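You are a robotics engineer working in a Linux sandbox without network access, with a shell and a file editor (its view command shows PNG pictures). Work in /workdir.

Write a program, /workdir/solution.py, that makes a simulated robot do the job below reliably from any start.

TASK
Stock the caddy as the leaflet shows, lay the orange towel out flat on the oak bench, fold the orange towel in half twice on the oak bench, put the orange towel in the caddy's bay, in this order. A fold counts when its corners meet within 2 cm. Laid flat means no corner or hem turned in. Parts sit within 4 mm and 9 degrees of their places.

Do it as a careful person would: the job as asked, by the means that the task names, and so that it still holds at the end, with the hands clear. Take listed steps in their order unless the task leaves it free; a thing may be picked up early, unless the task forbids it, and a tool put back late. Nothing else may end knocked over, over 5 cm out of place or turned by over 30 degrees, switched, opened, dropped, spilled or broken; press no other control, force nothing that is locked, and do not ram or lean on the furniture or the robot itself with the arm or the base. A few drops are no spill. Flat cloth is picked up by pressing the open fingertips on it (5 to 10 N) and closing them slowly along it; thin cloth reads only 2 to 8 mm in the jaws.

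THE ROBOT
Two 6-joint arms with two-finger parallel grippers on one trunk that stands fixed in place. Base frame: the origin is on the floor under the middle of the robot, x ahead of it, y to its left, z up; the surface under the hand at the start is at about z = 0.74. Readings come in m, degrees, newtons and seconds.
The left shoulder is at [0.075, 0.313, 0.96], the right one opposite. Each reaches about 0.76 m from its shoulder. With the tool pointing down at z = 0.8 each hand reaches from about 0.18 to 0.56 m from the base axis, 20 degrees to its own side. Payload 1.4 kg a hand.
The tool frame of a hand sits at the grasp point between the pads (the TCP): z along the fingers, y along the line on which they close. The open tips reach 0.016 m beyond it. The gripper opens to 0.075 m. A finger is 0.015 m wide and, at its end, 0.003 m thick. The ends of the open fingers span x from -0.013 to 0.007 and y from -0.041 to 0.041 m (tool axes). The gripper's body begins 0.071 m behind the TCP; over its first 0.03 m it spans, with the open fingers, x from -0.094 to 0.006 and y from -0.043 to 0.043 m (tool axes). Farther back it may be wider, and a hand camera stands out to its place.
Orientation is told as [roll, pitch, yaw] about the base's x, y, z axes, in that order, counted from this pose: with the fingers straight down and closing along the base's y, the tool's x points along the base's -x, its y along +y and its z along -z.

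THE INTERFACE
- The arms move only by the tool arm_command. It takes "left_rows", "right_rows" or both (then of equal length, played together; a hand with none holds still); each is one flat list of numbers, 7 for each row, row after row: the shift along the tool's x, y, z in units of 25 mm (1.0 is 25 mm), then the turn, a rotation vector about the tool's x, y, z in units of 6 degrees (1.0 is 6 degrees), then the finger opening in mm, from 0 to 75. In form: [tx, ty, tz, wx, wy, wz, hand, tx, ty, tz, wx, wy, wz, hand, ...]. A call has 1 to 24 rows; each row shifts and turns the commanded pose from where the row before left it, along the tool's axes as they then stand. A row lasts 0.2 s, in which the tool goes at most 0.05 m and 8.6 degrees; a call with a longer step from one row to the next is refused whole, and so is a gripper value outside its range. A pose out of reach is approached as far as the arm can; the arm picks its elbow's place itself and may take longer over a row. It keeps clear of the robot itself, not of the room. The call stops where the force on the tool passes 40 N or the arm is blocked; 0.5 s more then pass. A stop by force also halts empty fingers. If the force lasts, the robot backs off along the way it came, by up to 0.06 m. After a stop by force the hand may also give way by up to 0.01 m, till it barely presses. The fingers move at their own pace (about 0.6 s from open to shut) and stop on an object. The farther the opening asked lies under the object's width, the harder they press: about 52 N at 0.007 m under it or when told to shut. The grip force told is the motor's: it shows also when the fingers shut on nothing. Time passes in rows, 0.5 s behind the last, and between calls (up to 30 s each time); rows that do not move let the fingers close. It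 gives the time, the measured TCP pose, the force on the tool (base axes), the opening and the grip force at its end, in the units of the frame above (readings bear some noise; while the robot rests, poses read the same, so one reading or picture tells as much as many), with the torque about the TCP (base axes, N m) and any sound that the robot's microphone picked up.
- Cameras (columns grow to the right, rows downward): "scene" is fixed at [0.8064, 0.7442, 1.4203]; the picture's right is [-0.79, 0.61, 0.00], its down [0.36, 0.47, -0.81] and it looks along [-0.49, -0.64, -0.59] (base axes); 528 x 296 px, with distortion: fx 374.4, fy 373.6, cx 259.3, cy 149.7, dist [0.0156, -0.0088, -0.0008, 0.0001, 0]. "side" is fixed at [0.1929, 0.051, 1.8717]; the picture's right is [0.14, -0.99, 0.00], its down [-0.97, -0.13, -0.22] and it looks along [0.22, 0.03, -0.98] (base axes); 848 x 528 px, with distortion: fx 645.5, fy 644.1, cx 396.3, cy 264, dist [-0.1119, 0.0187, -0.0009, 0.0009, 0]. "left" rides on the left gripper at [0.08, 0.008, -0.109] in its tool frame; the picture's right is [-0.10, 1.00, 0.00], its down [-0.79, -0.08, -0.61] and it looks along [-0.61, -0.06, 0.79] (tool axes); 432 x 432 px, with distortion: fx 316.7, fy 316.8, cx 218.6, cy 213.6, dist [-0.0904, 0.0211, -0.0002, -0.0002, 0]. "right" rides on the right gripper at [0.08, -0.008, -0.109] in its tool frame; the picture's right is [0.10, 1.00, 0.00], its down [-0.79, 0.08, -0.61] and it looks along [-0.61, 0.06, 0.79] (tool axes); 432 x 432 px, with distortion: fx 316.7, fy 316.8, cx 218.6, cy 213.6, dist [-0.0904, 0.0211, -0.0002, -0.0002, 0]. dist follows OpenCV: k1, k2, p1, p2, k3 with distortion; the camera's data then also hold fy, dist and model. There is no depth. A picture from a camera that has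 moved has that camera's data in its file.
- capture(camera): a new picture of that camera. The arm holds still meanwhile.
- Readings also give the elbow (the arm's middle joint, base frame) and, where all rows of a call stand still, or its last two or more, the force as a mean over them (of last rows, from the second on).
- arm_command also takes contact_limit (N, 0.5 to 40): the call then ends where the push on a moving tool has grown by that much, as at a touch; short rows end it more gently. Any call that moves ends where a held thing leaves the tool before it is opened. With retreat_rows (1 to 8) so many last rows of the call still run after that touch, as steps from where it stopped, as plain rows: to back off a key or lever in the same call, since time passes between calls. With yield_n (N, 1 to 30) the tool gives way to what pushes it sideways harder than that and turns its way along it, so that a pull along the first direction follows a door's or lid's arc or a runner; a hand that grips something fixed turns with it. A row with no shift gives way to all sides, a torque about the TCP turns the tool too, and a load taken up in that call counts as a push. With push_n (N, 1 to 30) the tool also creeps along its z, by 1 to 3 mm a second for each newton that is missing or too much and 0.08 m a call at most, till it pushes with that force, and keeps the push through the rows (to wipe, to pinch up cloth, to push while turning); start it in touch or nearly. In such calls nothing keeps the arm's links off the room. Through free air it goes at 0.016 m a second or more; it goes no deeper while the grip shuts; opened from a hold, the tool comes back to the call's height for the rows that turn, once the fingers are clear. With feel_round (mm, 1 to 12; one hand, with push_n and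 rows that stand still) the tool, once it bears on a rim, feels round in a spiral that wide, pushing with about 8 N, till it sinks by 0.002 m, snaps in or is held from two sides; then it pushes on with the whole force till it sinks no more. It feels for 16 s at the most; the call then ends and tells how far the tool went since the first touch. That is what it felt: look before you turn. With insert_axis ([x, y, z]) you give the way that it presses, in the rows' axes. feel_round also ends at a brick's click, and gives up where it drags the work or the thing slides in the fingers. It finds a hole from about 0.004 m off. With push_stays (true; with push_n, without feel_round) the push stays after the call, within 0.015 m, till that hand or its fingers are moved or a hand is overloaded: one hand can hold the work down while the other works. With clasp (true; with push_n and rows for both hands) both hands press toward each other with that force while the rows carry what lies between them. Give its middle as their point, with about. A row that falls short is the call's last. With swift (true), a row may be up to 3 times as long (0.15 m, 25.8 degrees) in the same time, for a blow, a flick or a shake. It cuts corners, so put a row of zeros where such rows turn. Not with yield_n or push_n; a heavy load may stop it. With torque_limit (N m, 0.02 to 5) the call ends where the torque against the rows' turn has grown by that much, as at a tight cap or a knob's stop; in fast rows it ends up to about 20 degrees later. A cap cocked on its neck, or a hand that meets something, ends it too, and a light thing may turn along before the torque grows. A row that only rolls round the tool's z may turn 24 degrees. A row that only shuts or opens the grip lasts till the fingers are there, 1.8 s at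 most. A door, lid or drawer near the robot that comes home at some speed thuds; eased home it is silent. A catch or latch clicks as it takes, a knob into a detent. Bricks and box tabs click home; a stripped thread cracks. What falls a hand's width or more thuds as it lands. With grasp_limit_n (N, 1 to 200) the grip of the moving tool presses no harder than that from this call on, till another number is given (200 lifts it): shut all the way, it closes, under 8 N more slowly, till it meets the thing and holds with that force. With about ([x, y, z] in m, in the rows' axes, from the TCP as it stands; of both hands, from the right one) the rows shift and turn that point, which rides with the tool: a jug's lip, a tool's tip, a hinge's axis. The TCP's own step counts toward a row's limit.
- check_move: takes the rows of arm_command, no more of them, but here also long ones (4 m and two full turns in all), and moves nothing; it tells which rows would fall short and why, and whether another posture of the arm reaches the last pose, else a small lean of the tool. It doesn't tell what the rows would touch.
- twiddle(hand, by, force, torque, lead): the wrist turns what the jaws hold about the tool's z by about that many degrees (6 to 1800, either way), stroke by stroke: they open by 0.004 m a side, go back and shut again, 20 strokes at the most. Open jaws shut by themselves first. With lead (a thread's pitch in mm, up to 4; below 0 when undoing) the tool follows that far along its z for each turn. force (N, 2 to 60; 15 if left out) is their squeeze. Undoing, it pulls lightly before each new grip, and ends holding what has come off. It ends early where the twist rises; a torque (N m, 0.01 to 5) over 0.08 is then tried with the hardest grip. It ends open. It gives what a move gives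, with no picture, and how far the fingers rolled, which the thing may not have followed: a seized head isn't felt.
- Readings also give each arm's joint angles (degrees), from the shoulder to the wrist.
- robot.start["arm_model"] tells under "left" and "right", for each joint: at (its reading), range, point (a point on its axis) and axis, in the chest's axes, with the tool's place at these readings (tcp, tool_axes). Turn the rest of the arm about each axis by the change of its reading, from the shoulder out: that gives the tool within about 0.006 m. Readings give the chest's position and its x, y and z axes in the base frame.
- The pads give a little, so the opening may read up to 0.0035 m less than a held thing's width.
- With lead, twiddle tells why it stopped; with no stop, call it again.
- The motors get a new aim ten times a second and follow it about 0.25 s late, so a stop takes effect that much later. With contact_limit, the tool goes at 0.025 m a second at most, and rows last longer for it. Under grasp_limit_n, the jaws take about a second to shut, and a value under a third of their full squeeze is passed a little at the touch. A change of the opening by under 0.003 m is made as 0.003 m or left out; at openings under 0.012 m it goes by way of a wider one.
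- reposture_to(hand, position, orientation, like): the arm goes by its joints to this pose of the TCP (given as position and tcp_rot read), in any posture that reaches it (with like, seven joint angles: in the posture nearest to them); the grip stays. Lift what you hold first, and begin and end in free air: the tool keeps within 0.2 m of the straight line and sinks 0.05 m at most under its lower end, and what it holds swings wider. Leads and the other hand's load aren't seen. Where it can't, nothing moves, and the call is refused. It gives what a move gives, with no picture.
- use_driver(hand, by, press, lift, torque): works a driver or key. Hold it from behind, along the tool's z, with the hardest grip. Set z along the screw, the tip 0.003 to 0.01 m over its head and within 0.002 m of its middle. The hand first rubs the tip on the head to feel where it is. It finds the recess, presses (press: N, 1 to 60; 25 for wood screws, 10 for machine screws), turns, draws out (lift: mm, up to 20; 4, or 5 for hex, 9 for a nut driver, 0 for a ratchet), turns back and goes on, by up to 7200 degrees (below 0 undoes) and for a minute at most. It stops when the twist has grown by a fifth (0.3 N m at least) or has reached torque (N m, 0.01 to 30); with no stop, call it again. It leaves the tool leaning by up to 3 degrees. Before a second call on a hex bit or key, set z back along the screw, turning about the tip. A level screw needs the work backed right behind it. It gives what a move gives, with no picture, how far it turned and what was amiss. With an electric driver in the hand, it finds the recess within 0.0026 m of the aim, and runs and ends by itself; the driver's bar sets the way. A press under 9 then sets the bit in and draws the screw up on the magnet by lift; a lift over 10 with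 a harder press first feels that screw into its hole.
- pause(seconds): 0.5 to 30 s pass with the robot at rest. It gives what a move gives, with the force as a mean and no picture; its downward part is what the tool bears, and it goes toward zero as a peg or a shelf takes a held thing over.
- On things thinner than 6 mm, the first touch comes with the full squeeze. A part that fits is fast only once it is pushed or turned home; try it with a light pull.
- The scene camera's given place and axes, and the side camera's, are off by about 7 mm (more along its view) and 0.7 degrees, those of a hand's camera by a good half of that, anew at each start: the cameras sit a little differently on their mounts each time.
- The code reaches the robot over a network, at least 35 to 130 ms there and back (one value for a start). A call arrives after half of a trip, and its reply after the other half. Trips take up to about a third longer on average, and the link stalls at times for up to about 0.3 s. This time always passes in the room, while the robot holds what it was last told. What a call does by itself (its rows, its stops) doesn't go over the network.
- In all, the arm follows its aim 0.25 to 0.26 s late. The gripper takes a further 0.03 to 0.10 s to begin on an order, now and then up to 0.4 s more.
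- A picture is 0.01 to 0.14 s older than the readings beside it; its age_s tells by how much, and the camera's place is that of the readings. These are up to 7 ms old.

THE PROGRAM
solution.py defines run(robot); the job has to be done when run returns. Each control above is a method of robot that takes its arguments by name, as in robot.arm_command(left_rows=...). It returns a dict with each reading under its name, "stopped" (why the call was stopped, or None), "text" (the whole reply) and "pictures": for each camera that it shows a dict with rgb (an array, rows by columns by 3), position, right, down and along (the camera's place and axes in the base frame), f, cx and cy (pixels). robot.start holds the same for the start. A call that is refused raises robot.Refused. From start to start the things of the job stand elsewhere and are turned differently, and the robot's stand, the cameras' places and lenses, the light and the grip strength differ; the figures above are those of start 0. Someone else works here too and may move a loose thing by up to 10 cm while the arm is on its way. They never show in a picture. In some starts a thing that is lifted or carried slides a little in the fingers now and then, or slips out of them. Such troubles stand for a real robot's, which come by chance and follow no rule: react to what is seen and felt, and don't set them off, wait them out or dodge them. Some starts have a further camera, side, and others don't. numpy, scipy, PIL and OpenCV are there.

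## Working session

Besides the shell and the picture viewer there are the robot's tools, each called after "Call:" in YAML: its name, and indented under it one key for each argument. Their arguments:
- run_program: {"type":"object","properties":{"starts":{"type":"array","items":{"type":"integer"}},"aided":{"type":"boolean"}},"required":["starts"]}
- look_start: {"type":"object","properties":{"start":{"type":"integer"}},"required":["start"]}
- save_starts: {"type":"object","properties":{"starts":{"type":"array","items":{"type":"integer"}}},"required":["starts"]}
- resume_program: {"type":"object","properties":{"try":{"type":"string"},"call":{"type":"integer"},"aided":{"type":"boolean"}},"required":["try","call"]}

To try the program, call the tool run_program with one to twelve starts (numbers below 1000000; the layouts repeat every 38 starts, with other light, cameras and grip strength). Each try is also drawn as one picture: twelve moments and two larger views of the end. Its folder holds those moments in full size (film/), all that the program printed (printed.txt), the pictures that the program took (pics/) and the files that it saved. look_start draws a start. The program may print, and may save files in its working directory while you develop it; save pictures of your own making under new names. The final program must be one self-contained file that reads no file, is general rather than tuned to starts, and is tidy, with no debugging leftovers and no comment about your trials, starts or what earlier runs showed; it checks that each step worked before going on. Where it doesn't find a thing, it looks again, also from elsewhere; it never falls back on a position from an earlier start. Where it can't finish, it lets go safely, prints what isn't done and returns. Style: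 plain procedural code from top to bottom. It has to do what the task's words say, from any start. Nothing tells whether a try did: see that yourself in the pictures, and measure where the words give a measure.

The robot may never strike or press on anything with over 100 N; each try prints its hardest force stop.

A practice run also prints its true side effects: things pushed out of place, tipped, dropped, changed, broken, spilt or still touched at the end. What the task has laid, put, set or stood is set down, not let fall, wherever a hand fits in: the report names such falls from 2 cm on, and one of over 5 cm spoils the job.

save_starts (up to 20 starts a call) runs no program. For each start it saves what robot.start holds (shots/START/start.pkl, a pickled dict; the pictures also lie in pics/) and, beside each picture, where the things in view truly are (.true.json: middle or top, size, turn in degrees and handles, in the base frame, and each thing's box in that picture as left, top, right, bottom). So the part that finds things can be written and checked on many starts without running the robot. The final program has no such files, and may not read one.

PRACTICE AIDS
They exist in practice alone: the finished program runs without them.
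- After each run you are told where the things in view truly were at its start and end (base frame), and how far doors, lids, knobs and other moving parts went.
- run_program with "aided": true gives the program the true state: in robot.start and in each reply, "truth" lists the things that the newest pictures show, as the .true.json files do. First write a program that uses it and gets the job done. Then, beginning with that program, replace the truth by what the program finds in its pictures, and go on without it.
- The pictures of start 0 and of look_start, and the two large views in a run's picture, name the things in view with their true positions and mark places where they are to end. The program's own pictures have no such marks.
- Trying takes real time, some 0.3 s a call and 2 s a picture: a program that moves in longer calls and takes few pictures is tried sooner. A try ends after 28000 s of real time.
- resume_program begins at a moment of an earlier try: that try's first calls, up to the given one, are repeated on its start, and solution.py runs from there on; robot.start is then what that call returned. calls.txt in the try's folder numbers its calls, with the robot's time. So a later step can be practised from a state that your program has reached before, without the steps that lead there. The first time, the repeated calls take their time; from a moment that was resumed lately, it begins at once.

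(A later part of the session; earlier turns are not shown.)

```bash
cd /workdir && cat src/survey.py src/cal.py
```

```text
# ---------------------------------------------------------------- finding things

STEPS = [("yellow", "white", "red", "blue"), ("pink", "purple", "green")]
SUPPLIES = STEPS[0] + STEPS[1]
# Places (x, y to the hand's own side, z, yaw to that side, tilt) from which the two hands look over the bench.
OUTLOOKS = [(0.27, 0.34, 0.98, 5, 0), (0.43, 0.33, 0.98, 0, 10), (0.42, 0.16, 0.97, -15, 10), (0.27, 0.17, 0.99, -25, -5)]
MORE_OUTLOOKS = [(0.25, 0.42, 0.98, 30, 0), (0.4, 0.44, 0.98, 15, 15), (0.33, 0.25, 0.98, -60, -10), (0.33, 0.3, 0.98, 60, -10)]


def hole_of(name, caddy=None):
    caddy = caddy or state["things"]["caddy"]
    return caddy["at"] + caddy["axes"] @ [RINGS[name][0], RINGS[name][1], 0]


def level_at(point):
    """The height of what a thing stands on there."""
    for name, half, level in (("tray", TRAY_HALF, TRAY_FLOOR), ("caddy", CADDY_HALF, CADDY_FLOOR)):
        thing = state["things"].get(name)
        if thing and (np.abs((point - thing["at"]) @ thing["axes"])[:2] < half).all():
            return level
    return BENCH_Z if "tray" in state["things"] else TRAY_FLOOR


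def is_ring(view, thing):
    """Whether what looks like this supply is only its ring on the caddy."""
    if "caddy" not in state["things"]:
        return False
    spots = on_level(view, project(view, thing["at"] + UP * np.array([[0.02], [0.04], [0.06]])), CADDY_TOP)
    return np.linalg.norm(spots - hole_of(thing["name"]), axis=1).min() < 0.035


def spot(view, name, slack=0.3, anywhere=True):
    """The caddy or a standing supply as this view shows it: where it was known to be, else anywhere."""
    others = [thing for thing in state["things"].values() if thing["name"] in PROFILES]
    known, seen = state["things"].get(name), None
    if known and name == "caddy":
        seen = fit_thing(view, known, freedom(0.01, 0.003 * slack, slack, 3), others, (9, 6, 3, 2.5, 2))
        seen = seen if seen and seen["match"] > 0.55 and len(seen["edges"][0]) >= 40 else None
    elif known:
        seen = fit_thing(view, known, freedom(0.01, 0.002 * slack, slack, 0), others)
        seen = seen if seen and seen["match"] > 0.55 and seen["whole"] > 0.2 and fill_of(view, seen) > 0.4 else None
    if seen or not anywhere:
        return seen
    if name == "caddy":
        return find_caddy(view, others, slack)
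    seen = find_standing(view, name, level_at(known["at"]) if known else TRAY_FLOOR, others, slack)
    if seen and abs(level_at(seen["at"]) - seen["at"][2]) > 0.0015 and slack < 1:
        seen = find_standing(view, name, level_at(seen["at"]), others, slack)
    return seen if seen and not is_ring(view, seen) and abs(seen["at"][1]) < 0.6 else None


def upright(seen):
    """The thing as it must truly stand: level, on what is under it."""
    name = seen["name"]
    return {"name": name, "at": np.array([*seen["at"][:2], CADDY_TOP if name == "caddy" else level_at(seen["at"])]),
            "axes": rot(UP * math.radians(bearing(seen["axes"][:, 0]))) if name == "caddy" else np.eye(3)}


def record(view, seen, within=0.005):
    """Keeps a sighting for the calibration. A thing seen away from its known place has been moved."""
    known = state["things"].get(seen["name"])
    if known is None or np.linalg.norm((known["at"] - seen["at"])[:2]) > within or abs(wrap(bearing(known["axes"][:, 0]) - bearing(seen["axes"][:, 0]))) > 300 * within:
        known = state["things"][seen["name"]] = upright(seen)
    state["sightings"].append({"view": {key: view[key] for key in ("hand", "joints", "K")} if "light" not in view else view["light"], "thing": known, "edges": seen["edges"]})
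    view["light"] = state["sightings"][-1]["view"]


def look_over(outlooks):
    """Both hands look from these places, together."""
    pictures = []
    for x, y, z, yaw, tilt in outlooks:
        goals = {hand: read_joints(hand, np.array([x, side * y, z]), tool_axes(side * yaw, tilt)) for hand, side in (("left", 1), ("right", -1))}
        count = max(len(by_joints(hand, joints_now(hand), goal, 0.04)) for hand, goal in goals.items())
        command({hand: list(np.linspace(joints_now(hand), goal, count + 1)[1:]) for hand, goal in goals.items()})
        pictures += [look(hand) for hand in goals]
    return pictures


def first_sightings(views):
    """Finds each thing where most of the views agree that it is, before the arms are calibrated."""
    state["sightings"] = []
    for name in ("caddy",) + SUPPLIES:
        state["things"].pop(name, None)
        found = [(view, seen) for view in views for seen in [spot(view, name, state["slack"])] if seen]
        groups = [[(view, seen) for view, seen in found if np.linalg.norm((seen["at"] - middle["at"])[:2]) < 0.015 * state["slack"]] for _, middle in found]
        for view, seen in max(groups, key=lambda group: sum(seen["whole"] for _, seen in group), default=[]):
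            record(view, seen, 1.0)
    calibrate()
    for view in views:
        place_view(view)


def survey():
    """Looks the bench over, finds everything and calibrates the arms. Gives the names of what it could not find."""
    views = look_over(OUTLOOKS)
    for hand in OTHER:
        state["gains"][hand] = oak_gains([view["rgb"] for view in views if view["hand"] == hand])
    for view in views:
        balance(view, state["gains"][view["hand"]])
    for outlook in [None] + MORE_OUTLOOKS:
        views += look_over([outlook]) if outlook else []
        for hand in OTHER:
            tips = find_fingertips([view for view in views if view["hand"] == hand])
            if tips is not None:
                state["tips"][hand] = tips
        calibrate()
        for view in views:
            place_view(view)
        first_sightings(views)
        if len(state["tips"]) == 2 and "caddy" in state["things"] and sum(name in state["things"] for name in SUPPLIES) >= 5:
            break
    else:
        return [name for name in ("caddy",) + SUPPLIES if name not in state["things"]] or ["fingertips"]
    note_fixtures(views)
    state["slack"], state["berth"] = 1.5, 0.045
    park("right")
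    middle = np.median([state["things"][name]["at"] for name in SUPPLIES if name in state["things"]], axis=0) + 0.04 * UP
    views += [look_at("left", middle, *way) for way in ((-70, 0, 0.33), (0, 0, 0.3), (70, 0, 0.33), (0, 30, 0.36))]
    park("left")
    rings = np.mean([hole_of(name) for name in SUPPLIES], axis=0)
    views += [look_at("right", rings, *way) for way in ((-65, 0, 0.25), (0, 35, 0.27), (65, 0, 0.25), (0, 0, 0.24))]
    park("right")
    views = [view for view in views if view]
    for hand in OTHER:
        tips = find_fingertips([view for view in views if view["hand"] == hand])
        state["tips"][hand] = state["tips"][hand] if tips is None else tips
    first_sightings(views)
    note_fixtures(views)
    state["sightings"] = []
    for name in SUPPLIES:
        if name in state["things"]:
            state["things"][name] = upright(state["things"][name])
    for view in views:
        for name in ("caddy",) + SUPPLIES:
            seen = spot(view, name, 0.5, False)
            if seen:
                record(view, seen, 0.015)
    calibrate()
    for view in views:
        place_view(view)
    note_fixtures(views)
    state["berth"] = 0.025
    return []


def note_fixtures(views):
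    """Finds the leaflet, the tray, the bench's front edge and the heap of the towel."""
    supplies = [state["things"][name]["at"] for name in SUPPLIES if name in state["things"]]
    for name, thing in (("leaflet", find_leaflet(views)), ("tray", find_tray(views, np.median(supplies, axis=0)))):
        if thing:
            state["things"][name] = dict(thing, name=name)
    state["front"] = find_front_edge(views)
    note_heap(views)


def towel_mask(views):
    orange = ndimage.binary_opening(share_of(views, "orange", MAP_POINTS + 0.003 * UP)[0] > 0.4, iterations=2)
    labels, count = ndimage.label(ndimage.binary_closing(orange, iterations=2))
    return ndimage.binary_fill_holes(labels == 1 + np.argmax(np.bincount(labels.ravel())[1:])) if count else None


def note_heap(views):
    mask = towel_mask(views)
    if mask is not None:
        (x, y), size, turn = cv2.minAreaRect((MAP_POINTS[mask][:, :2] * 1000).astype(np.float32))
        state["things"]["towel"] = {"name": "towel", "at": np.array([x / 1000, y / 1000, BENCH_Z]), "axes": rot(UP * math.radians(turn)),
                                    "half": np.array(size) / 2000, "top": BENCH_Z + 0.055}


def begin(robot):
    state.clear()
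    state.update(robot=robot, reply=robot.start, things={}, sightings=[], tips={}, mount={}, slack=4.0, berth=0.06,
                 unknowns={hand: np.zeros(UNKNOWNS) for hand in OTHER}, gains={hand: np.ones(3) for hand in OTHER},
                 way={hand: np.zeros(6) for hand in OTHER}, grip={hand: 75.0 for hand in OTHER}, held={hand: None for hand in OTHER})
    state["aim"] = {hand: read_pose(hand) for hand in OTHER}
    for hand, (p, R) in state["aim"].items():
        camera = view_of(robot.start["pictures"][hand])
        state["mount"][hand] = (camera["t"] - p) @ R, R.T @ camera["R"]


# ---------------------------------------------------------------- calibration
# The readings come from the motors. Each arm has twenty unknowns, fitted to all that the cameras saw:
# six joint offsets and two twists of the hand (degrees), shifts of the hand and of the whole arm (mm),
# and the turn (degrees) and shift (mm) of its camera on the mount.

UNKNOWN_SIZES = np.array([0.15, 0.2, 0.2, 2.5, 2.2, 2.2, 2.2, 1.6] + [1.5] * 3 + [1.0] * 3 + [0.4] * 3 + [2.7, 2.7, 5.5])
UNKNOWNS = len(UNKNOWN_SIZES)
USUAL_POSTURE = np.array([0.0, 25.0, 80.0, 75.0, 90.0, 0.0])
VIEW_NOISE = np.array([0.0008] * 3 + [math.radians(0.12)] * 3)
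FINGERTIP = np.array([0.0063, 0.0397, 0.016])
state = {}


def true_pose(hand, q, unknowns=None):
    """Where the tool truly is at these joint readings. The readings are right about its place in the usual posture."""
    u = state["unknowns"][hand] if unknowns is None else unknowns
    upper, fore, wrist = np.sin(np.radians([q[1], q[1] + q[2] - FOREARM_BEND, q[1] + q[2] + q[3]]))
    sag = np.array([0, 0.29 * upper - 0.4 * fore, 0.5 * fore, 0.4 + 0.55 * wrist, 0, 0])
    p, R = pose_for(hand, q + sag + u[:6])
    usual = pose_for(hand, USUAL_POSTURE + u[:6] * [0, 0, 0, 1, 1, 1])[0] - pose_for(hand, USUAL_POSTURE)[0]
    roll = math.radians(q[5])
    R = R @ rot(np.radians([-math.cos(roll) * u[6], math.sin(roll) * u[6], u[7]]))
    return p - usual + (R @ (u[8:11] + [-0.8, 0, -2.6]) + u[11:14] + [3.5, -8.0 * ARM_BASE[hand][1], -1.3]) / 1000.0, R


def read_joints(hand, p, R):
    """The joint readings at which the tool truly stands at p, R."""
    aim, axes = p, R
    for _ in range(4):
        q = joints_for(hand, aim, axes)
        (got, got_axes), (plain, plain_axes) = true_pose(hand, q), pose_for(hand, q)
        aim, axes = p + plain - got, plain_axes @ got_axes.T @ R
    return joints_for(hand, aim, axes)


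def mount_of(hand, unknowns=None):
    u = state["unknowns"][hand] if unknowns is None else unknowns
    place, axes = state["mount"][hand]
    return place + axes @ u[17:] / 1000.0, axes @ rot(np.radians(u[14:17]))


def camera_pose(hand, q, unknowns=None):
    p, R = true_pose(hand, q, unknowns)
    place, axes = mount_of(hand, unknowns)
    return p + R @ place, R @ axes


def finger_points(opening):
    """Corners of the two fingers and of the bar behind them, in tool axes."""
    blade = np.array([[0.008, 0, 0.016], [0.008, 0.003, 0.016], [-0.008, 0, 0.016], [-0.014, 0, 0.011], [-0.09, 0, -0.04],
                      [-0.09, 0.012, -0.045], [-0.044, 0.028, -0.042], [0.002, 0.009, -0.042], [0.002, 0, -0.042], [-0.09, 0.02, -0.07], [-0.02, 0.028, -0.07]])
    bar = np.array([[x, y, z] for x in (-0.09, -0.016) for y in (-0.06, 0.06) for z in (-0.05, -0.075)])
    return [(blade + [0, opening / 2, 0]) * [1, side, 1] for side in (-1, 1)] + [bar]


def place_view(view):
    """Gives a hand camera's view its true place, and marks what the gripper leaves clear."""
    hand = view["hand"]
    view["t"], view["R"] = camera_pose(hand, view["joints"])
    view["tool"] = true_pose(hand, view["joints"])
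    clear = np.zeros(view["rgb"].shape[:2], np.uint8)
    clear[3:-3, 3:-3] = 1
    for part in finger_points(view["opening"]):
        pixels = project(view, view["tool"][0] + part @ view["tool"][1].T)
        hull = cv2.convexHull(pixels[pixels[:, 0] > -9000].astype(np.int32))
        cv2.fillConvexPoly(clear, hull, 0)
        cv2.polylines(clear, [hull], True, 0, 5 if hand in state["tips"] else 30)
    view["clear"] = clear.astype(np.float32)


def hand_view(hand, picture, opening):
    view = view_of(picture)
    place, axes = state["mount"][hand]
    R = view["R"] @ axes.T
    view.update(hand=hand, joints=joints_for(hand, view["t"] - R @ place, R), opening=opening)
    balance(view, state["gains"][hand])
    place_view(view)
    return view


def find_fingertips(views):
    """Rays to the two open fingertips, in camera axes. The fingers are what stays dark in all the views."""
    hand = views[0]["hand"]
    bright = np.max([v["colour"].max(2) / np.percentile(v["colour"][:150].max(2), 75) for v in views], axis=0)
    camera = dict(views[0], t=state["mount"][hand][0], R=state["mount"][hand][1])
    tips = []
    for side in (-1, 1):
        u, v = np.round(project(camera, FINGERTIP * [1, side, 1])).astype(int)
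        window = cv2.resize(bright[v - 36:v + 50, u - 40:u + 40], None, fx=4, fy=4, interpolation=cv2.INTER_CUBIC)
        level = (np.percentile(window[-40:], 15) + np.median(window[:80])) / 2
        labels = ndimage.label(window < level)[0]
        bottom = labels[-1][labels[-1] > 0]
        if not len(bottom):
            return None
        rows, columns = np.nonzero(labels == np.bincount(bottom).argmax())
        near = rows < rows.min() + 12
        if rows.min() == 0 or not 12 < np.ptp(columns[near]) < 48:
            return None
        tips.append([u - 40 + (columns[near].mean() + 0.5) / 4 - 0.5, v - 36 + rows.min() / 4 - 0.5])
    found = rays(camera, tips)
    span = np.linalg.norm(FINGERTIP - camera["t"]) * (found[1] - found[0])
    return found @ camera["R"] if abs(math.degrees(math.atan2(span @ camera["R"][:, 1], span @ camera["R"][:, 0]) - math.atan2(camera["R"][1, 1], camera["R"][1, 0]))) < 2.0 else None


def arm_constraints(hand, unknowns):
    """Errors, in units of their likely size, of what is known of an arm apart from the views."""
    errors = [unknowns / UNKNOWN_SIZES]
    if hand in state["tips"]:
        place, axes = mount_of(hand, unknowns)
        for side, ray in zip((-1, 1), state["tips"][hand]):
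            errors.append(np.cross(ray, (FINGERTIP * [1, side, 1] - place) @ axes) / 0.0002)
    return np.concatenate(errors)


def calibrate(rounds=4):
    """Fits both arms' unknowns, and the places of the things, to all the sightings kept."""
    sightings = state["sightings"]
    things = list({id(s["thing"]): s["thing"] for s in sightings}.values())
    views = list({id(s["view"]): s["view"] for s in sightings}.values())
    column = {id(x): 2 * UNKNOWNS + 3 * k for k, x in enumerate(things)}
    column.update({id(x): 2 * UNKNOWNS + 3 * len(things) + 6 * k for k, x in enumerate(views)})
    size = 2 * UNKNOWNS + 3 * len(things) + 6 * len(views)
    wobble = {id(v): np.zeros(6) for v in views}
    for count in range(rounds):
        H, g = 1e-3 * np.eye(size), np.zeros(size)

        def add(columns, J, errors):
            H[np.ix_(columns, columns)] += J.T @ J
            g[columns] += J.T @ errors

        own_columns = {"left": np.arange(UNKNOWNS), "right": UNKNOWNS + np.arange(UNKNOWNS)}
        for hand, unknowns in state["unknowns"].items():
            errors = arm_constraints(hand, unknowns)
            add(own_columns[hand], np.column_stack([(arm_constraints(hand, unknowns + 0.01 * e) - errors) / 0.01 for e in np.eye(UNKNOWNS)]), errors)
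        for view in views:
            hand, unknowns = view["hand"], state["unknowns"][view["hand"]]
            t, R = camera_pose(hand, view["joints"])
            nudged = [camera_pose(hand, view["joints"], unknowns + 0.01 * e) for e in np.eye(UNKNOWNS)]
            chain = np.column_stack([np.concatenate([t2 - t, rotvec(R2 @ R.T)]) / 0.01 for t2, R2 in nudged])
            off = wobble[id(view)] * VIEW_NOISE
            camera = {"K": view["K"], "t": t + off[:3], "R": rot(off[3:]) @ R}
            view_columns = column[id(view)] + np.arange(6)
            trust = 1.0 / math.sqrt(1 + (wobble[id(view)] ** 2).sum() / 12)
            add(view_columns, trust * np.eye(6), trust * wobble[id(view)])
            for sighting in (s for s in sightings if s["view"] is view):
                thing = sighting["thing"]
                errors, slopes = edge_errors(camera, thing, *sighting["edges"])
                by_camera = -np.hstack([slopes[:, :3], slopes[:, 3:] + np.cross(thing["at"] - camera["t"], slopes[:, :3])])
                by_thing = slopes[:, [0, 1, 5]] * [0.001, 0.001, 0.01 * (thing["name"] == "caddy")]
                weight = math.sqrt(min(1.0, (60 if thing["name"] == "caddy" else 12) / len(errors))) / 0.7
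                if count >= rounds - 2:
                    weight /= math.sqrt(1 + (errors ** 2).mean() / 1.5)
                add(np.concatenate([own_columns[hand], view_columns, column[id(thing)] + np.arange(3)]),
                    weight * np.hstack([by_camera @ chain, by_camera * VIEW_NOISE, by_thing]), weight * errors)
                sighting["error"] = float(np.sqrt((errors ** 2).mean()))
        step = -np.linalg.solve(H, g)
        for hand in OTHER:
            state["unknowns"][hand] = state["unknowns"][hand] + step[own_columns[hand]]
        for view in views:
            wobble[id(view)] += step[column[id(view)]:][:6]
        for thing in things:
            x, y, turn = step[column[id(thing)]:][:3]
            thing["at"], thing["axes"] = thing["at"] + [0.001 * x, 0.001 * y, 0], rot(UP * 0.01 * turn) @ thing["axes"]
```

```bash
cd /workdir && grep -v -E ' (move|travel|plan) ' runs/010_start0/log.txt | cut -c1-210
```

```text
45 #15 survey [] {'caddy': 'err[-0.9 -2.1  0. ] tilt 0', 'yellow': 'err[2.9 0.5 0. ] tilt 0', 'white': 'err[1.2 0.8 0. ] tilt 0', 'red': 'err[0.7 2.3 0. ] tilt 0', 'blue': 'err[1.4 2.1 0. ] tilt 0', 'pink': 'er
  0.1  0.2 -0.1  3.6  2.7 -0.5] [-0.3  0.2 -0.1 -3.9  0.6 -2.7 -0.1 -1.9  0.4 -1.8  0.2  0.3 -1.   0.2
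  0.3 -0.2 -0.1  1.6 -3.8  4.9]
59 #16 pick yellow m0.84 n88 err[-1.2  0.7  1.2] tilt 0
66 #16 gripped yellow 0.025
67 #17 held left yellow (0.83, 0.39, array([ 0.1, -0.2, -1.3]), array([-0.2,  0.1,  0.1])) m0.83 n40 err[-1.1  1.4  2.7] tilt 2
74 #18 held left yellow (0.86, 0.41, array([ 0.2, -0.8, -0.6]), array([ 0.6, -0. , -0.4])) m0.86 n42 err[-1.1  0.3  6.1] tilt 2
77 #18 down yellow [ 6.4 -7.2  5.8]
82 #19 stood yellow m0.62 n67 err[-0.2 -6.2  1.1] tilt 0
89 #20 pick yellow m0.79 n85 err[ 0.3 -0.5  0.6] tilt 0
95 #20 gripped yellow 0.0242
97 #21 held right yellow (0.82, 0.34, array([ 1.4,  0.1, -0.9]), array([ 0.1,  0.7, -0. ])) m0.82 n36 err[-0.9  0.3  2.1] tilt 0
101 #22 held right yellow (0.83, 0.33, array([ 0.3,  0.9, -0.2]), array([-0.4,  0.1,  0.1])) m0.83 n35 err[-0.8  0.6  0.2] tilt 1
101 #22 hover yellow m0.98 n112 err[-1.  -1.1  0.7] tilt 0
106 #23 rim yellow [1.1 0.7 1.7] err[-0.6  0.2 -0.3] tilt 1 miss[ 1.7 -1.9  3. ] tilt 1
108 #23 in yellow [ 3.2  1.6 -2.1]
109 #24 held right yellow (0.79, 0.33, array([-0.2, -0.1, -0. ]), array([-0.1, -0.1,  0. ])) m0.79 n35 err[0.  0.1 0.4] tilt 2
109 #24 hover yellow m0.98 n99 err[ 0.1 -1.4  1. ] tilt 0
114 #25 rim yellow [-4.4 -0.3  2.4] err[-0.1 -0.5 -0.2] tilt 1 miss[-2.3 -1.9  4. ] tilt 1
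116 #25 in yellow [ -1.9   0.  -12. ]
117 #25 floor yellow [ -1.5  -0.2 -23.8]
121 #26 left in yellow miss[  0.7  -2.9 -22. ] tilt 0
121 #26 STOCK yellow True
128 #27 pick white m0.64 n56 err[0.2 0.4 0.6] tilt 0
133 #27 gripped white 0.0291
135 #28 held left white (0.64, 0.33, array([-0.1, -0.2, -1.3]), array([-0.4,  0.7,  0.1])) m0.64 n29 err[0.1 0.8 1.5] tilt 0
140 #29 held left white (0.64, 0.33, array([ 0.2, -0.1, -0.3]), array([-0. ,  0.3,  0. ])) m0.64 n29 err[-1.  -2.   4.7] tilt 1
144 #29 down white [0.4 1.1 4.9]
148 #30 stood white m0.56 n49 err[-0.5 -5.9  0.5] tilt 0
157 #31 pick white m0.82 n75 err[-1.6  1.1  0.9] tilt 0
163 #31 gripped white 0.0299
165 #32 held right white (0.63, 0.35, array([ 0.3, -1.5, -0.7]), array([ 0.2,  0.3, -0.3])) m0.63 n32 err[-1.4  0.9  1.9] tilt 4
170 #33 held right white (0.69, 0.37, array([ 0.5, -0.4, -1.1]), array([ 0.2,  0.2, -0.3])) m0.69 n34 err[-2.8  0.1  0.1] tilt 2
170 #33 hover white m0.96 n91 err[-3.5 -0.8 -0.8] tilt 0
174 #34 rim white [3.8 1.8 6.1] err[-2.   0.  -1.6] tilt 2 miss[ 4.7 -0.6  7. ] tilt 2
176 #34 in white [ -1.4  -1.2 -14.2]
178 #34 floor white [  0.7   0.7 -22.5]
182 #35 left in white miss[  1.7  -2.6 -22. ] tilt 0
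182 #35 STOCK white True
189 #36 pick red m0.98 n118 err[0.2 1.3 0.8] tilt 0
193 #36 gripped red 0.0312
194 #37 held left red (0.29, 0.23, array([-20.9,  -2.6,  47.4]), array([-0.4,  2.7,  0.3])) m0.29 n26 err[ 43.5  12.7 -29.9] tilt 1
201 #38 held left red (0.49, 0.3, array([-25.9,  -3. ,  24.9]), array([-0.8,  1.6,  0.3])) m0.49 n34 err[ 18.7 -33.6  -5.2] tilt 2
206 #38 down red [ 0.9  0.3 -4.3]
211 #39 stood red m0.62 n66 err[ 0.8 -7.8  0.7] tilt 0
219 #40 pick red m0.92 n70 err[-0.6  0.1  1.7] tilt 0
224 #40 gripped red 0.0312
225 #41 held right red (0.32, 0.3, array([-19.8,   4.7,  69.4]), array([  0.4, -19.6,   0. ])) m0.32 n35 err[ 20.7  38.9 -28.9] tilt 0
230 #42 held right red (0.23, 0.22, array([0.2, 0.4, 0.6]), array([ 0.3,  0. , -0.2])) m0.23 n25 err[ 24.7  17.  -45.1] tilt 20
230 #42 hover red m0.94 n204 err[-2.1 -1.9 -0.1] tilt 0
231 #43 rim red [-1.   0.3  4. ] err[ 25.3  16.  -45.1] tilt 20 miss[-26.1 -17.6  49. ] tilt 20
233 #43 in red [  1.3   2.8 -11.5]
235 #43 floor red [  2.5  -1.3 -25. ]
240 #44 left in red miss[ -85.1 -126.6  -62. ] tilt 110
240 #44 STOCK red True
247 #45 pick blue m0.82 n68 err[-0.   1.   0.3] tilt 0
251 #45 gripped blue 0.0348
253 #46 held left blue (0.73, 0.21, array([ 0.2, -0.2, -1.4]), array([-0.1,  0.5,  0. ])) m0.73 n27 err[-0.6  1.2  2.5] tilt 1
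260 #47 held left blue (0.68, 0.2, array([ 0.2,  0.3, -0.6]), array([ 0., -0., -0.])) m0.68 n26 err[ 0.2 -0.4  5. ] tilt 2
263 #47 down blue [ 0.5 -0.2  5.5]
268 #48 stood blue m0.76 n63 err[-0.5 -4.7  1.2] tilt 0
276 #49 pick blue m0.84 n74 err[-1.3  0.1  1.4] tilt 0
281 #49 gripped blue 0.0346
282 #50 held right blue (0.54, 0.23, array([-0.4,  0.2,  1. ]), array([-0.2, -0.5,  0.2])) m0.54 n29 err[0.1 0.7 2.7] tilt 1
285 #51 held right blue (0.54, 0.35, array([ 0.5,  0.3, -0.2]), array([ 0.3,  0.5, -0.2])) m0.54 n44 err[-0.8 -0.4  0.9] tilt 1
285 #51 hover blue m0.91 n192 err[-1.7 -2.4 -0.4] tilt 0
289 #52 rim blue [-0.4 -0.4  4.3] err[-1.1 -0.  -0.5] tilt 0 miss[ 1.4 -1.7  5. ] tilt 0
291 #52 in blue [ -0.1  -1.  -11.5]
292 #52 floor blue [  1.6   0.2 -22.9]
296 #53 left in blue miss[  2.4  -0.7 -22. ] tilt 0
296 #53 STOCK blue True
305 #54 pick pink m0.90 n36 err[1.  0.2 0.3] tilt 0
311 #54 gripped pink 0.0195
312 #55 held left pink (0.5, 0.29, array([ 0.5, -0.8, -0.2]), array([-0. ,  0.1,  0. ])) m0.50 n16 err[0.9 1.5 0.6] tilt 1
318 #56 held left pink (0.8, 0.53, array([-0.8,  0.7, -0.5]), array([  0.1, -13.5,  -0.1])) m0.80 n30 err[-6.6  7.2  2.9] tilt 2
321 #56 down pink [ 4.7 -4.2  6. ]
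325 #57 stood pink None
329 #58 pick pink None
329 #58 STOCK pink False
333 #59 pick purple m0.93 n41 err[-0.2  0.6  0.5] tilt 0
340 #59 gripped purple 0.0255
341 #60 held left purple (0.63, 0.3, array([-2. , -0.7, -0.6]), array([ 0.1, -0.2, -0. ])) m0.63 n24 err[0.  0.9 1.8] tilt 1
351 #61 held left purple (0.49, 0.22, array([-0.1,  1.3,  0.1]), array([-0.5, -0. ,  0.3])) m0.49 n17 err[ 0.2 -2.9  4.2] tilt 2
354 #61 down purple [ 5.5 -5.2  4.9]
358 #62 stood purple m0.83 n38 err[ 1.  -6.8  0.6] tilt 0
367 #63 pick purple m0.86 n36 err[1.5 0.7 0.1] tilt 0
373 #63 gripped purple 0.0255
375 #64 held right purple (0.95, 0.26, array([ 0.3,  0.1, -1.9]), array([-0. ,  0.6,  0. ])) m0.95 n21 err[-0.2  0.5  2.4] tilt 1
383 #65 held right purple (0.94, 0.56, array([ 0.3,  0.4, -0.6]), array([-0.3, -0. ,  0. ])) m0.94 n45 err[-0.3  0.4  0.2] tilt 1
383 #65 hover purple m0.94 n100 err[-0.7 -1.1  0.2] tilt 0
388 #66 rim purple [4.1 2.7 7.6] err[-0.5 -0.3 -0.2] tilt 2 miss[4.2 1.3 8. ] tilt 2
390 #66 in purple [ -2.4  -0.3 -14.5]
392 #66 floor purple [ -2.4  -0.  -22.8]
396 #67 left in purple miss[ -0.8  -1.7 -22. ] tilt 0
396 #67 STOCK purple True
403 #68 pick green m0.82 n68 err[0.9 1.8 0.5] tilt 0
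410 #68 gripped green 0.0497
412 #69 held left green (0.7, 0.33, array([-1.5, -0.9,  0. ]), array([ 0.3, -0.7, -0. ])) m0.70 n35 err[2.  2.4 0.8] tilt 1
418 #70 held left green (0.74, 0.28, array([-0.2, -0.1, -0.7]), array([ 0.1, -0.5, -0. ])) m0.74 n29 err[ 1.1 -3.6  4.2] tilt 3
422 #70 down green [-0.8  0.3  5.2]
427 #71 stood green m0.62 n58 err[-0.9 -6.5  1.3] tilt 0
436 #72 pick green m0.80 n65 err[0.1 1.3 0.4] tilt 0
439 #72 gripped green 0.0507
441 #73 held right green (0.71, 0.53, array([-8.8,  0.1, -6.3]), array([ -0.5, -18.1,   0.1])) m0.71 n46 err[-0.8  1.   5.6] tilt 1
454 #74 held right green (0.77, 0.43, array([11.4,  0.3,  2.9]), array([ 0.2, 20.7, -0.1])) m0.77 n44 err[-0.3  0.8  1. ] tilt 17
454 #74 hover green m0.87 n121 err[-0.6 -2.4 -0.3] tilt 0
459 #75 rim green [-3.6  0.   1.5] err[0.5 2.8 0.2] tilt 3 miss[-3.6 -4.6  1. ] tilt 3
461 #75 in green [-3.6  0.2  0.5]
462 #76 held right green (0.71, 0.34, array([-0.1, -0. ,  0.3]), array([ 0.2, -0.1, -0. ])) m0.71 n35 err[-0.4  0.9  0.8] tilt 3
462 #76 hover green m0.83 n85 err[-0.1 -2.5  0.3] tilt 0
466 #77 rim green [ 1.2 -0.9  6.8] err[ 0.4  1.9 -0.1] tilt 3 miss[ 1.4 -4.6  7. ] tilt 3
468 #77 in green [ 4.6  1.4 -0.6]
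470 #78 held right green (0.75, 0.39, array([-0.6, -0.1,  0.3]), array([ 0.2, -0.5, -0. ])) m0.75 n40 err[0.  0.6 0.4] tilt 3
470 #78 hover green m0.84 n98 err[-0.1 -1.9  0.2] tilt 0
474 #79 rim green [3.  0.7 6.3] err[0.7 1.7 0.5] tilt 3 miss[ 2.4 -2.6  6. ] tilt 3
476 #79 in green [ 7.   2.3 -0.9]
478 #80 held right green (0.75, 0.43, array([ 0.1, -0.4, -0.1]), array([ 0.7, -0.1, -0. ])) m0.75 n44 err[-0.9  1.1  0.4] tilt 3
478 #80 hover green m0.85 n106 err[-0.3 -1.8  0.2] tilt 0
483 #81 rim green [-0.3 -0.6  4. ] err[-0.2  1.7  0.3] tilt 3 miss[ 0.4 -3.6  4. ] tilt 3
485 #81 in green [ -1.3   3.7 -12.4]
486 #81 floor green [ -1.    3.1 -20.9]
490 #82 left in green miss[ -0.6  -1.6 -22. ] tilt 0
490 #82 STOCK green True
```

```bash
cd /workdir && grep -E ' plan ' runs/010_start0/log.txt | cut -c1-210; sed -n '/#22 hover yellow/,/STOCK yellow/p' runs/010_start0/log.txt | cut -c1-200; sed -n '/#74 hover green/,/STOCK green/p' runs/010_start0/log.txt | grep move | cut -c1-200; cat dv.py lib.py | head -80
```

```text
45 #15 plan left yellow 14.8 (30, 0.058, 16.0, 16.0, 0.0068)
45 #15 plan right yellow 15.4 (10, 0.058, 16.0, 16.0, 0.0072)
85 #19 plan right yellow 15.4 (10, 0.058, 16.0, 16.0, 0.0072)
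124 #26 plan left white 15.8 (20, 0.066, 16.0, 16.0, 0.0303)
124 #26 plan right white 14.2 (50, 0.066, 16.0, 15.6, 0.0298)
152 #30 plan right white 14.2 (50, 0.066, 16.0, 15.6, 0.0298)
186 #35 plan left red 13.3 (30, 0.064, 15.6, 16.0, 0.0065)
186 #35 plan right red 14.6 (50, 0.056, 16.0, 16.0, 0.0138)
215 #39 plan right red 14.6 (50, 0.056, 16.0, 16.0, 0.0138)
243 #44 plan left blue 15.8 (20, 0.072, 16.0, 16.0, 0.0092)
243 #44 plan right blue 14.6 (40, 0.072, 16.0, 15.6, 0.0138)
271 #48 plan right blue 14.6 (40, 0.072, 16.0, 15.6, 0.0138)
300 #53 plan left pink 15.0 (40, 0.048, 16.0, 16.0, 0.0106)
300 #53 plan right pink 13.6 (50, 0.056, 16.0, 16.0, 0.0155)
325 #57 plan left pink 15.0 (40, 0.048, 16.0, 16.0, 0.0106)
325 #57 plan right pink 13.6 (50, 0.056, 16.0, 16.0, 0.0155)
329 #58 plan left purple 15.4 (30, 0.044, 16.0, 16.0, 0.0188)
329 #58 plan right purple 13.1 (0, 0.054, 16.0, 14.7, 0.0263)
362 #62 plan right purple 13.1 (0, 0.054, 16.0, 14.7, 0.0263)
399 #67 plan left green 15.8 (10, 0.044, 16.0, 16.0, 0.0373)
399 #67 plan right green 11.2 (0, 0.052, 16.0, 12.8, 0.0435)
430 #71 plan right green 11.2 (0, 0.052, 16.0, 12.8, 0.0435)
101 #22 hover yellow m0.98 n112 err[-1.  -1.1  0.7] tilt 0
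103 #22 move r 3  [ 0.5202 -0.1753  0.8305] [-1.5  1.3  0.8] 24.2  
104 #22 move r 2  [ 0.5228 -0.1756  0.83  ] [1.1 1.  0.4] 24.2  
105 #22 move r 2  [ 0.5157 -0.1777  0.8253] [-6.  -1.1 -4.4] 24.2  
106 #22 move r 2  [ 0.5225 -0.176   0.8273] [ 0.8  0.5 -2.3] 24.2  
106 #23 rim yellow [1.1 0.7 1.7] err[-0.6  0.2 -0.3] tilt 1 miss[ 1.7 -1.9  3. ] tilt 1
108 #23 move r 5 t [ 0.524  -0.1752  0.8236] [2.3 1.3 9.9] 24.2  
108 #23 in yellow [ 3.2  1.6 -2.1]
109 #23 move r 3  [ 0.5261 -0.1763  0.8393] [4.4 0.3 3.6] 24.2  
109 #24 held right yellow (0.79, 0.33, array([-0.2, -0.1, -0. ]), array([-0.1, -0.1,  0. ])) m0.79 n35 err[0.  0.1 0.4] tilt 2
109 #24 hover yellow m0.98 n99 err[ 0.1 -1.4  1. ] tilt 0
111 #24 move r 3  [ 0.5187 -0.1774  0.8232] [-3.8 -0.9 -6.7] 24.2  
112 #24 move r 2  [ 0.5228 -0.1748  0.8301] [0.3 1.7 0.1] 24.2  
113 #24 move r 2  [ 0.5227 -0.1744  0.8309] [0.2 2.1 0.9] 24.2  
114 #24 move r 2  [ 0.519  -0.1766  0.8283] [-3.5 -0.1 -1.6] 24.2  
114 #25 rim yellow [-4.4 -0.3  2.4] err[-0.1 -0.5 -0.2] tilt 1 miss[-2.3 -1.9  4. ] tilt 1
116 #25 move r 5 t [ 0.5211 -0.1764  0.814 ] [-1.4  0.1  0. ] 24.2  
116 #25 in yellow [ -1.9   0.  -12. ]
117 #25 move r 4 t [ 0.5213 -0.1766  0.8021] [-1.2 -0.2  2.2] 24.2  
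117 #25 floor yellow [ -1.5  -0.2 -23.8]
121 #25 move r 7  [ 0.5135 -0.1807  0.8837] [-1.  -2.3  3.6] 45.2  
121 #26 left in yellow miss[  0.7  -2.9 -22. ] tilt 0
121 #26 STOCK yellow True
456 #74 move r 4  [ 0.3594 -0.2033  0.8277] [2.8 1.5 5.6] 50.7  
457 #74 move r 2  [ 0.353  -0.204   0.8191] [-3.6  0.8 -3. ] 50.7  
458 #74 move r 2  [ 0.355  -0.2037  0.8228] [-1.6  1.1  0.6] 50.7  
459 #74 move r 2  [ 0.3536 -0.2047  0.8196] [-3.   0.1 -2.5] 50.7  
461 #75 move r 5 t [ 0.3538 -0.2046  0.8186] [-2.8  0.2 12.5] 50.7  
462 #75 move r 3  [ 0.3562 -0.2064  0.8283] [-0.4 -1.6  0.2] 50.7  
463 #76 move r 3  [ 0.3567 -0.2062  0.8181] [-0.3 -1.3 -4.7] 50.7  
464 #76 move r 2  [ 0.3582 -0.204   0.825 ] [1.3 0.9 2.2] 50.7  
465 #76 move r 2  [ 0.3613 -0.2036  0.8256] [4.3 1.3 2.7] 50.7  
466 #76 move r 2  [ 0.358  -0.2055  0.8256] [ 1.1 -0.6  2.8] 50.7  
468 #77 move r 6 t [ 0.3612 -0.2036  0.8182] [ 4.2  1.3 11.4] 50.7  
470 #77 move r 3  [ 0.3609 -0.2046  0.8319] [4.  0.3 3.1] 50.7  
471 #78 move r 3  [ 0.3582 -0.2034  0.8227] [ 1.5  0.7 -0.5] 50.7  
472 #78 move r 2  [ 0.3575 -0.2035  0.8246] [0.8 0.6 1.5] 50.7  
473 #78 move r 2  [ 0.3584 -0.2046  0.8232] [ 1.7 -0.4  0. ] 50.7  
474 #78 move r 2  [ 0.3588 -0.2037  0.8254] [2.1 0.4 2.2] 50.7  
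476 #79 move r 6 t [ 0.3626 -0.2023  0.8183] [ 5.8  1.8 11.1] 50.7  
478 #79 move r 3  [ 0.3658 -0.2033  0.8359] [9.1 0.8 6.7] 50.7  
479 #80 move r 5  [ 0.3532 -0.2053  0.819 ] [-3.1 -1.  -4. ] 50.7  
481 #80 move r 2  [ 0.3583 -0.204   0.826 ] [2.  0.3 2.9] 50.7  
482 #80 move r 2  [ 0.3551 -0.2053  0.8218] [-1.2 -1.1 -1.3] 50.7  
483 #80 move r 2  [ 0.3563 -0.2047  0.8231] [-0.  -0.5  0. ] 50.7  
485 #81 move r 6 t [ 0.3549 -0.2012  0.8066] [-1.5  3.1 -0.4] 50.7  
486 #81 move r 4 t [ 0.3553 -0.202   0.7981] [-1.1  2.3  5.1] 50.7  
490 #81 move r 7  [ 0.3606 -0.2027  0.8751] [ 3.1 -0.1  1.6] 63.7  
import pickle,cv2,numpy as np,glob
def L(run): return pickle.load(open(f'runs/{run}/log.pkl','rb'))
def grid(ims,n,name,scale=1):
    ims=[cv2.resize(i,None,fx=scale,fy=scale,interpolation=cv2.INTER_CUBIC if scale>1 else cv2.INTER_AREA) if scale!=1 else i for i in ims]
    H=max(i.shape[0] for i in ims);W=max(i.shape[1] for i in ims)
    out=np.zeros((H*((len(ims)+n-1)//n),W*n,3),np.uint8)
    for k,i in enumerate(ims):
        if i.ndim==2: i=np.dstack([i]*3)
        out[k//n*H:k//n*H+i.shape[0],k%n*W:k%n*W+i.shape[1]]=i
    cv2.imwrite('v/'+name+'.png',out[:,:,::-1])
import pickle
from scipy.optimize import least_squares
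src=''.join(open(f).read() for f in ('src/kin.py','src/cam.py','src/see.py','prof.py','src/see2.py','src/cal.py','src/bench.py'))
exec(compile(src,'all','exec'))
from dv import *
from mont import load
NM=dict(blue='blue screen spray',red='red air blower',white='white swab tube',yellow='yellow key brush',green='green gel tub',purple='purple lube bottle',pink='pink keycap puller',caddy='grey cleaning caddy')
def rd(r,h): return np.array(r[h+'_position']),Rotation.from_euler('xyz',r[h+'_tcp_rot'],degrees=True).as_matrix()@TOOL_DOWN
def setup(st,pics):
    state.clear(); state.update(unknowns={h:np.zeros(UNKNOWNS) for h in OTHER},mount={},gains={},tips={},sightings=[])
    for h in OTHER:
        p,R=rd(st,h); v=view_of(st['pictures'][h]); state['mount'][h]=(R.T@(v['t']-p),R.T@v['R'])
        state['gains'][h]=oak_gains([st['pictures'][h]['rgb']]+[e['pic']['rgb'] for e in pics if e['cam']==h][:3])
def draw(v,things,z=2):
    im=cv2.resize(np.clip(v['colour']*(0.6+0.4*v['clear'][...,None]),0,255).astype(np.uint8),None,fx=z,fy=z,interpolation=cv2.INTER_CUBIC)
    for t in things:
        own=(ring_edges() if t['name']=='caddy' else supply_edges(t,v['t']))[0]
        for o,c in ((own,(255,0,255)),(t.get('edges',[own[:0]])[0],(0,255,0))):
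            for q in project(v,t['at']+o@t['axes'].T): cv2.circle(im,(int((q[0]+.5)*z*4-2),int((q[1]+.5)*z*4-2)),3,c,-1,cv2.LINE_AA,2)
    return im
```

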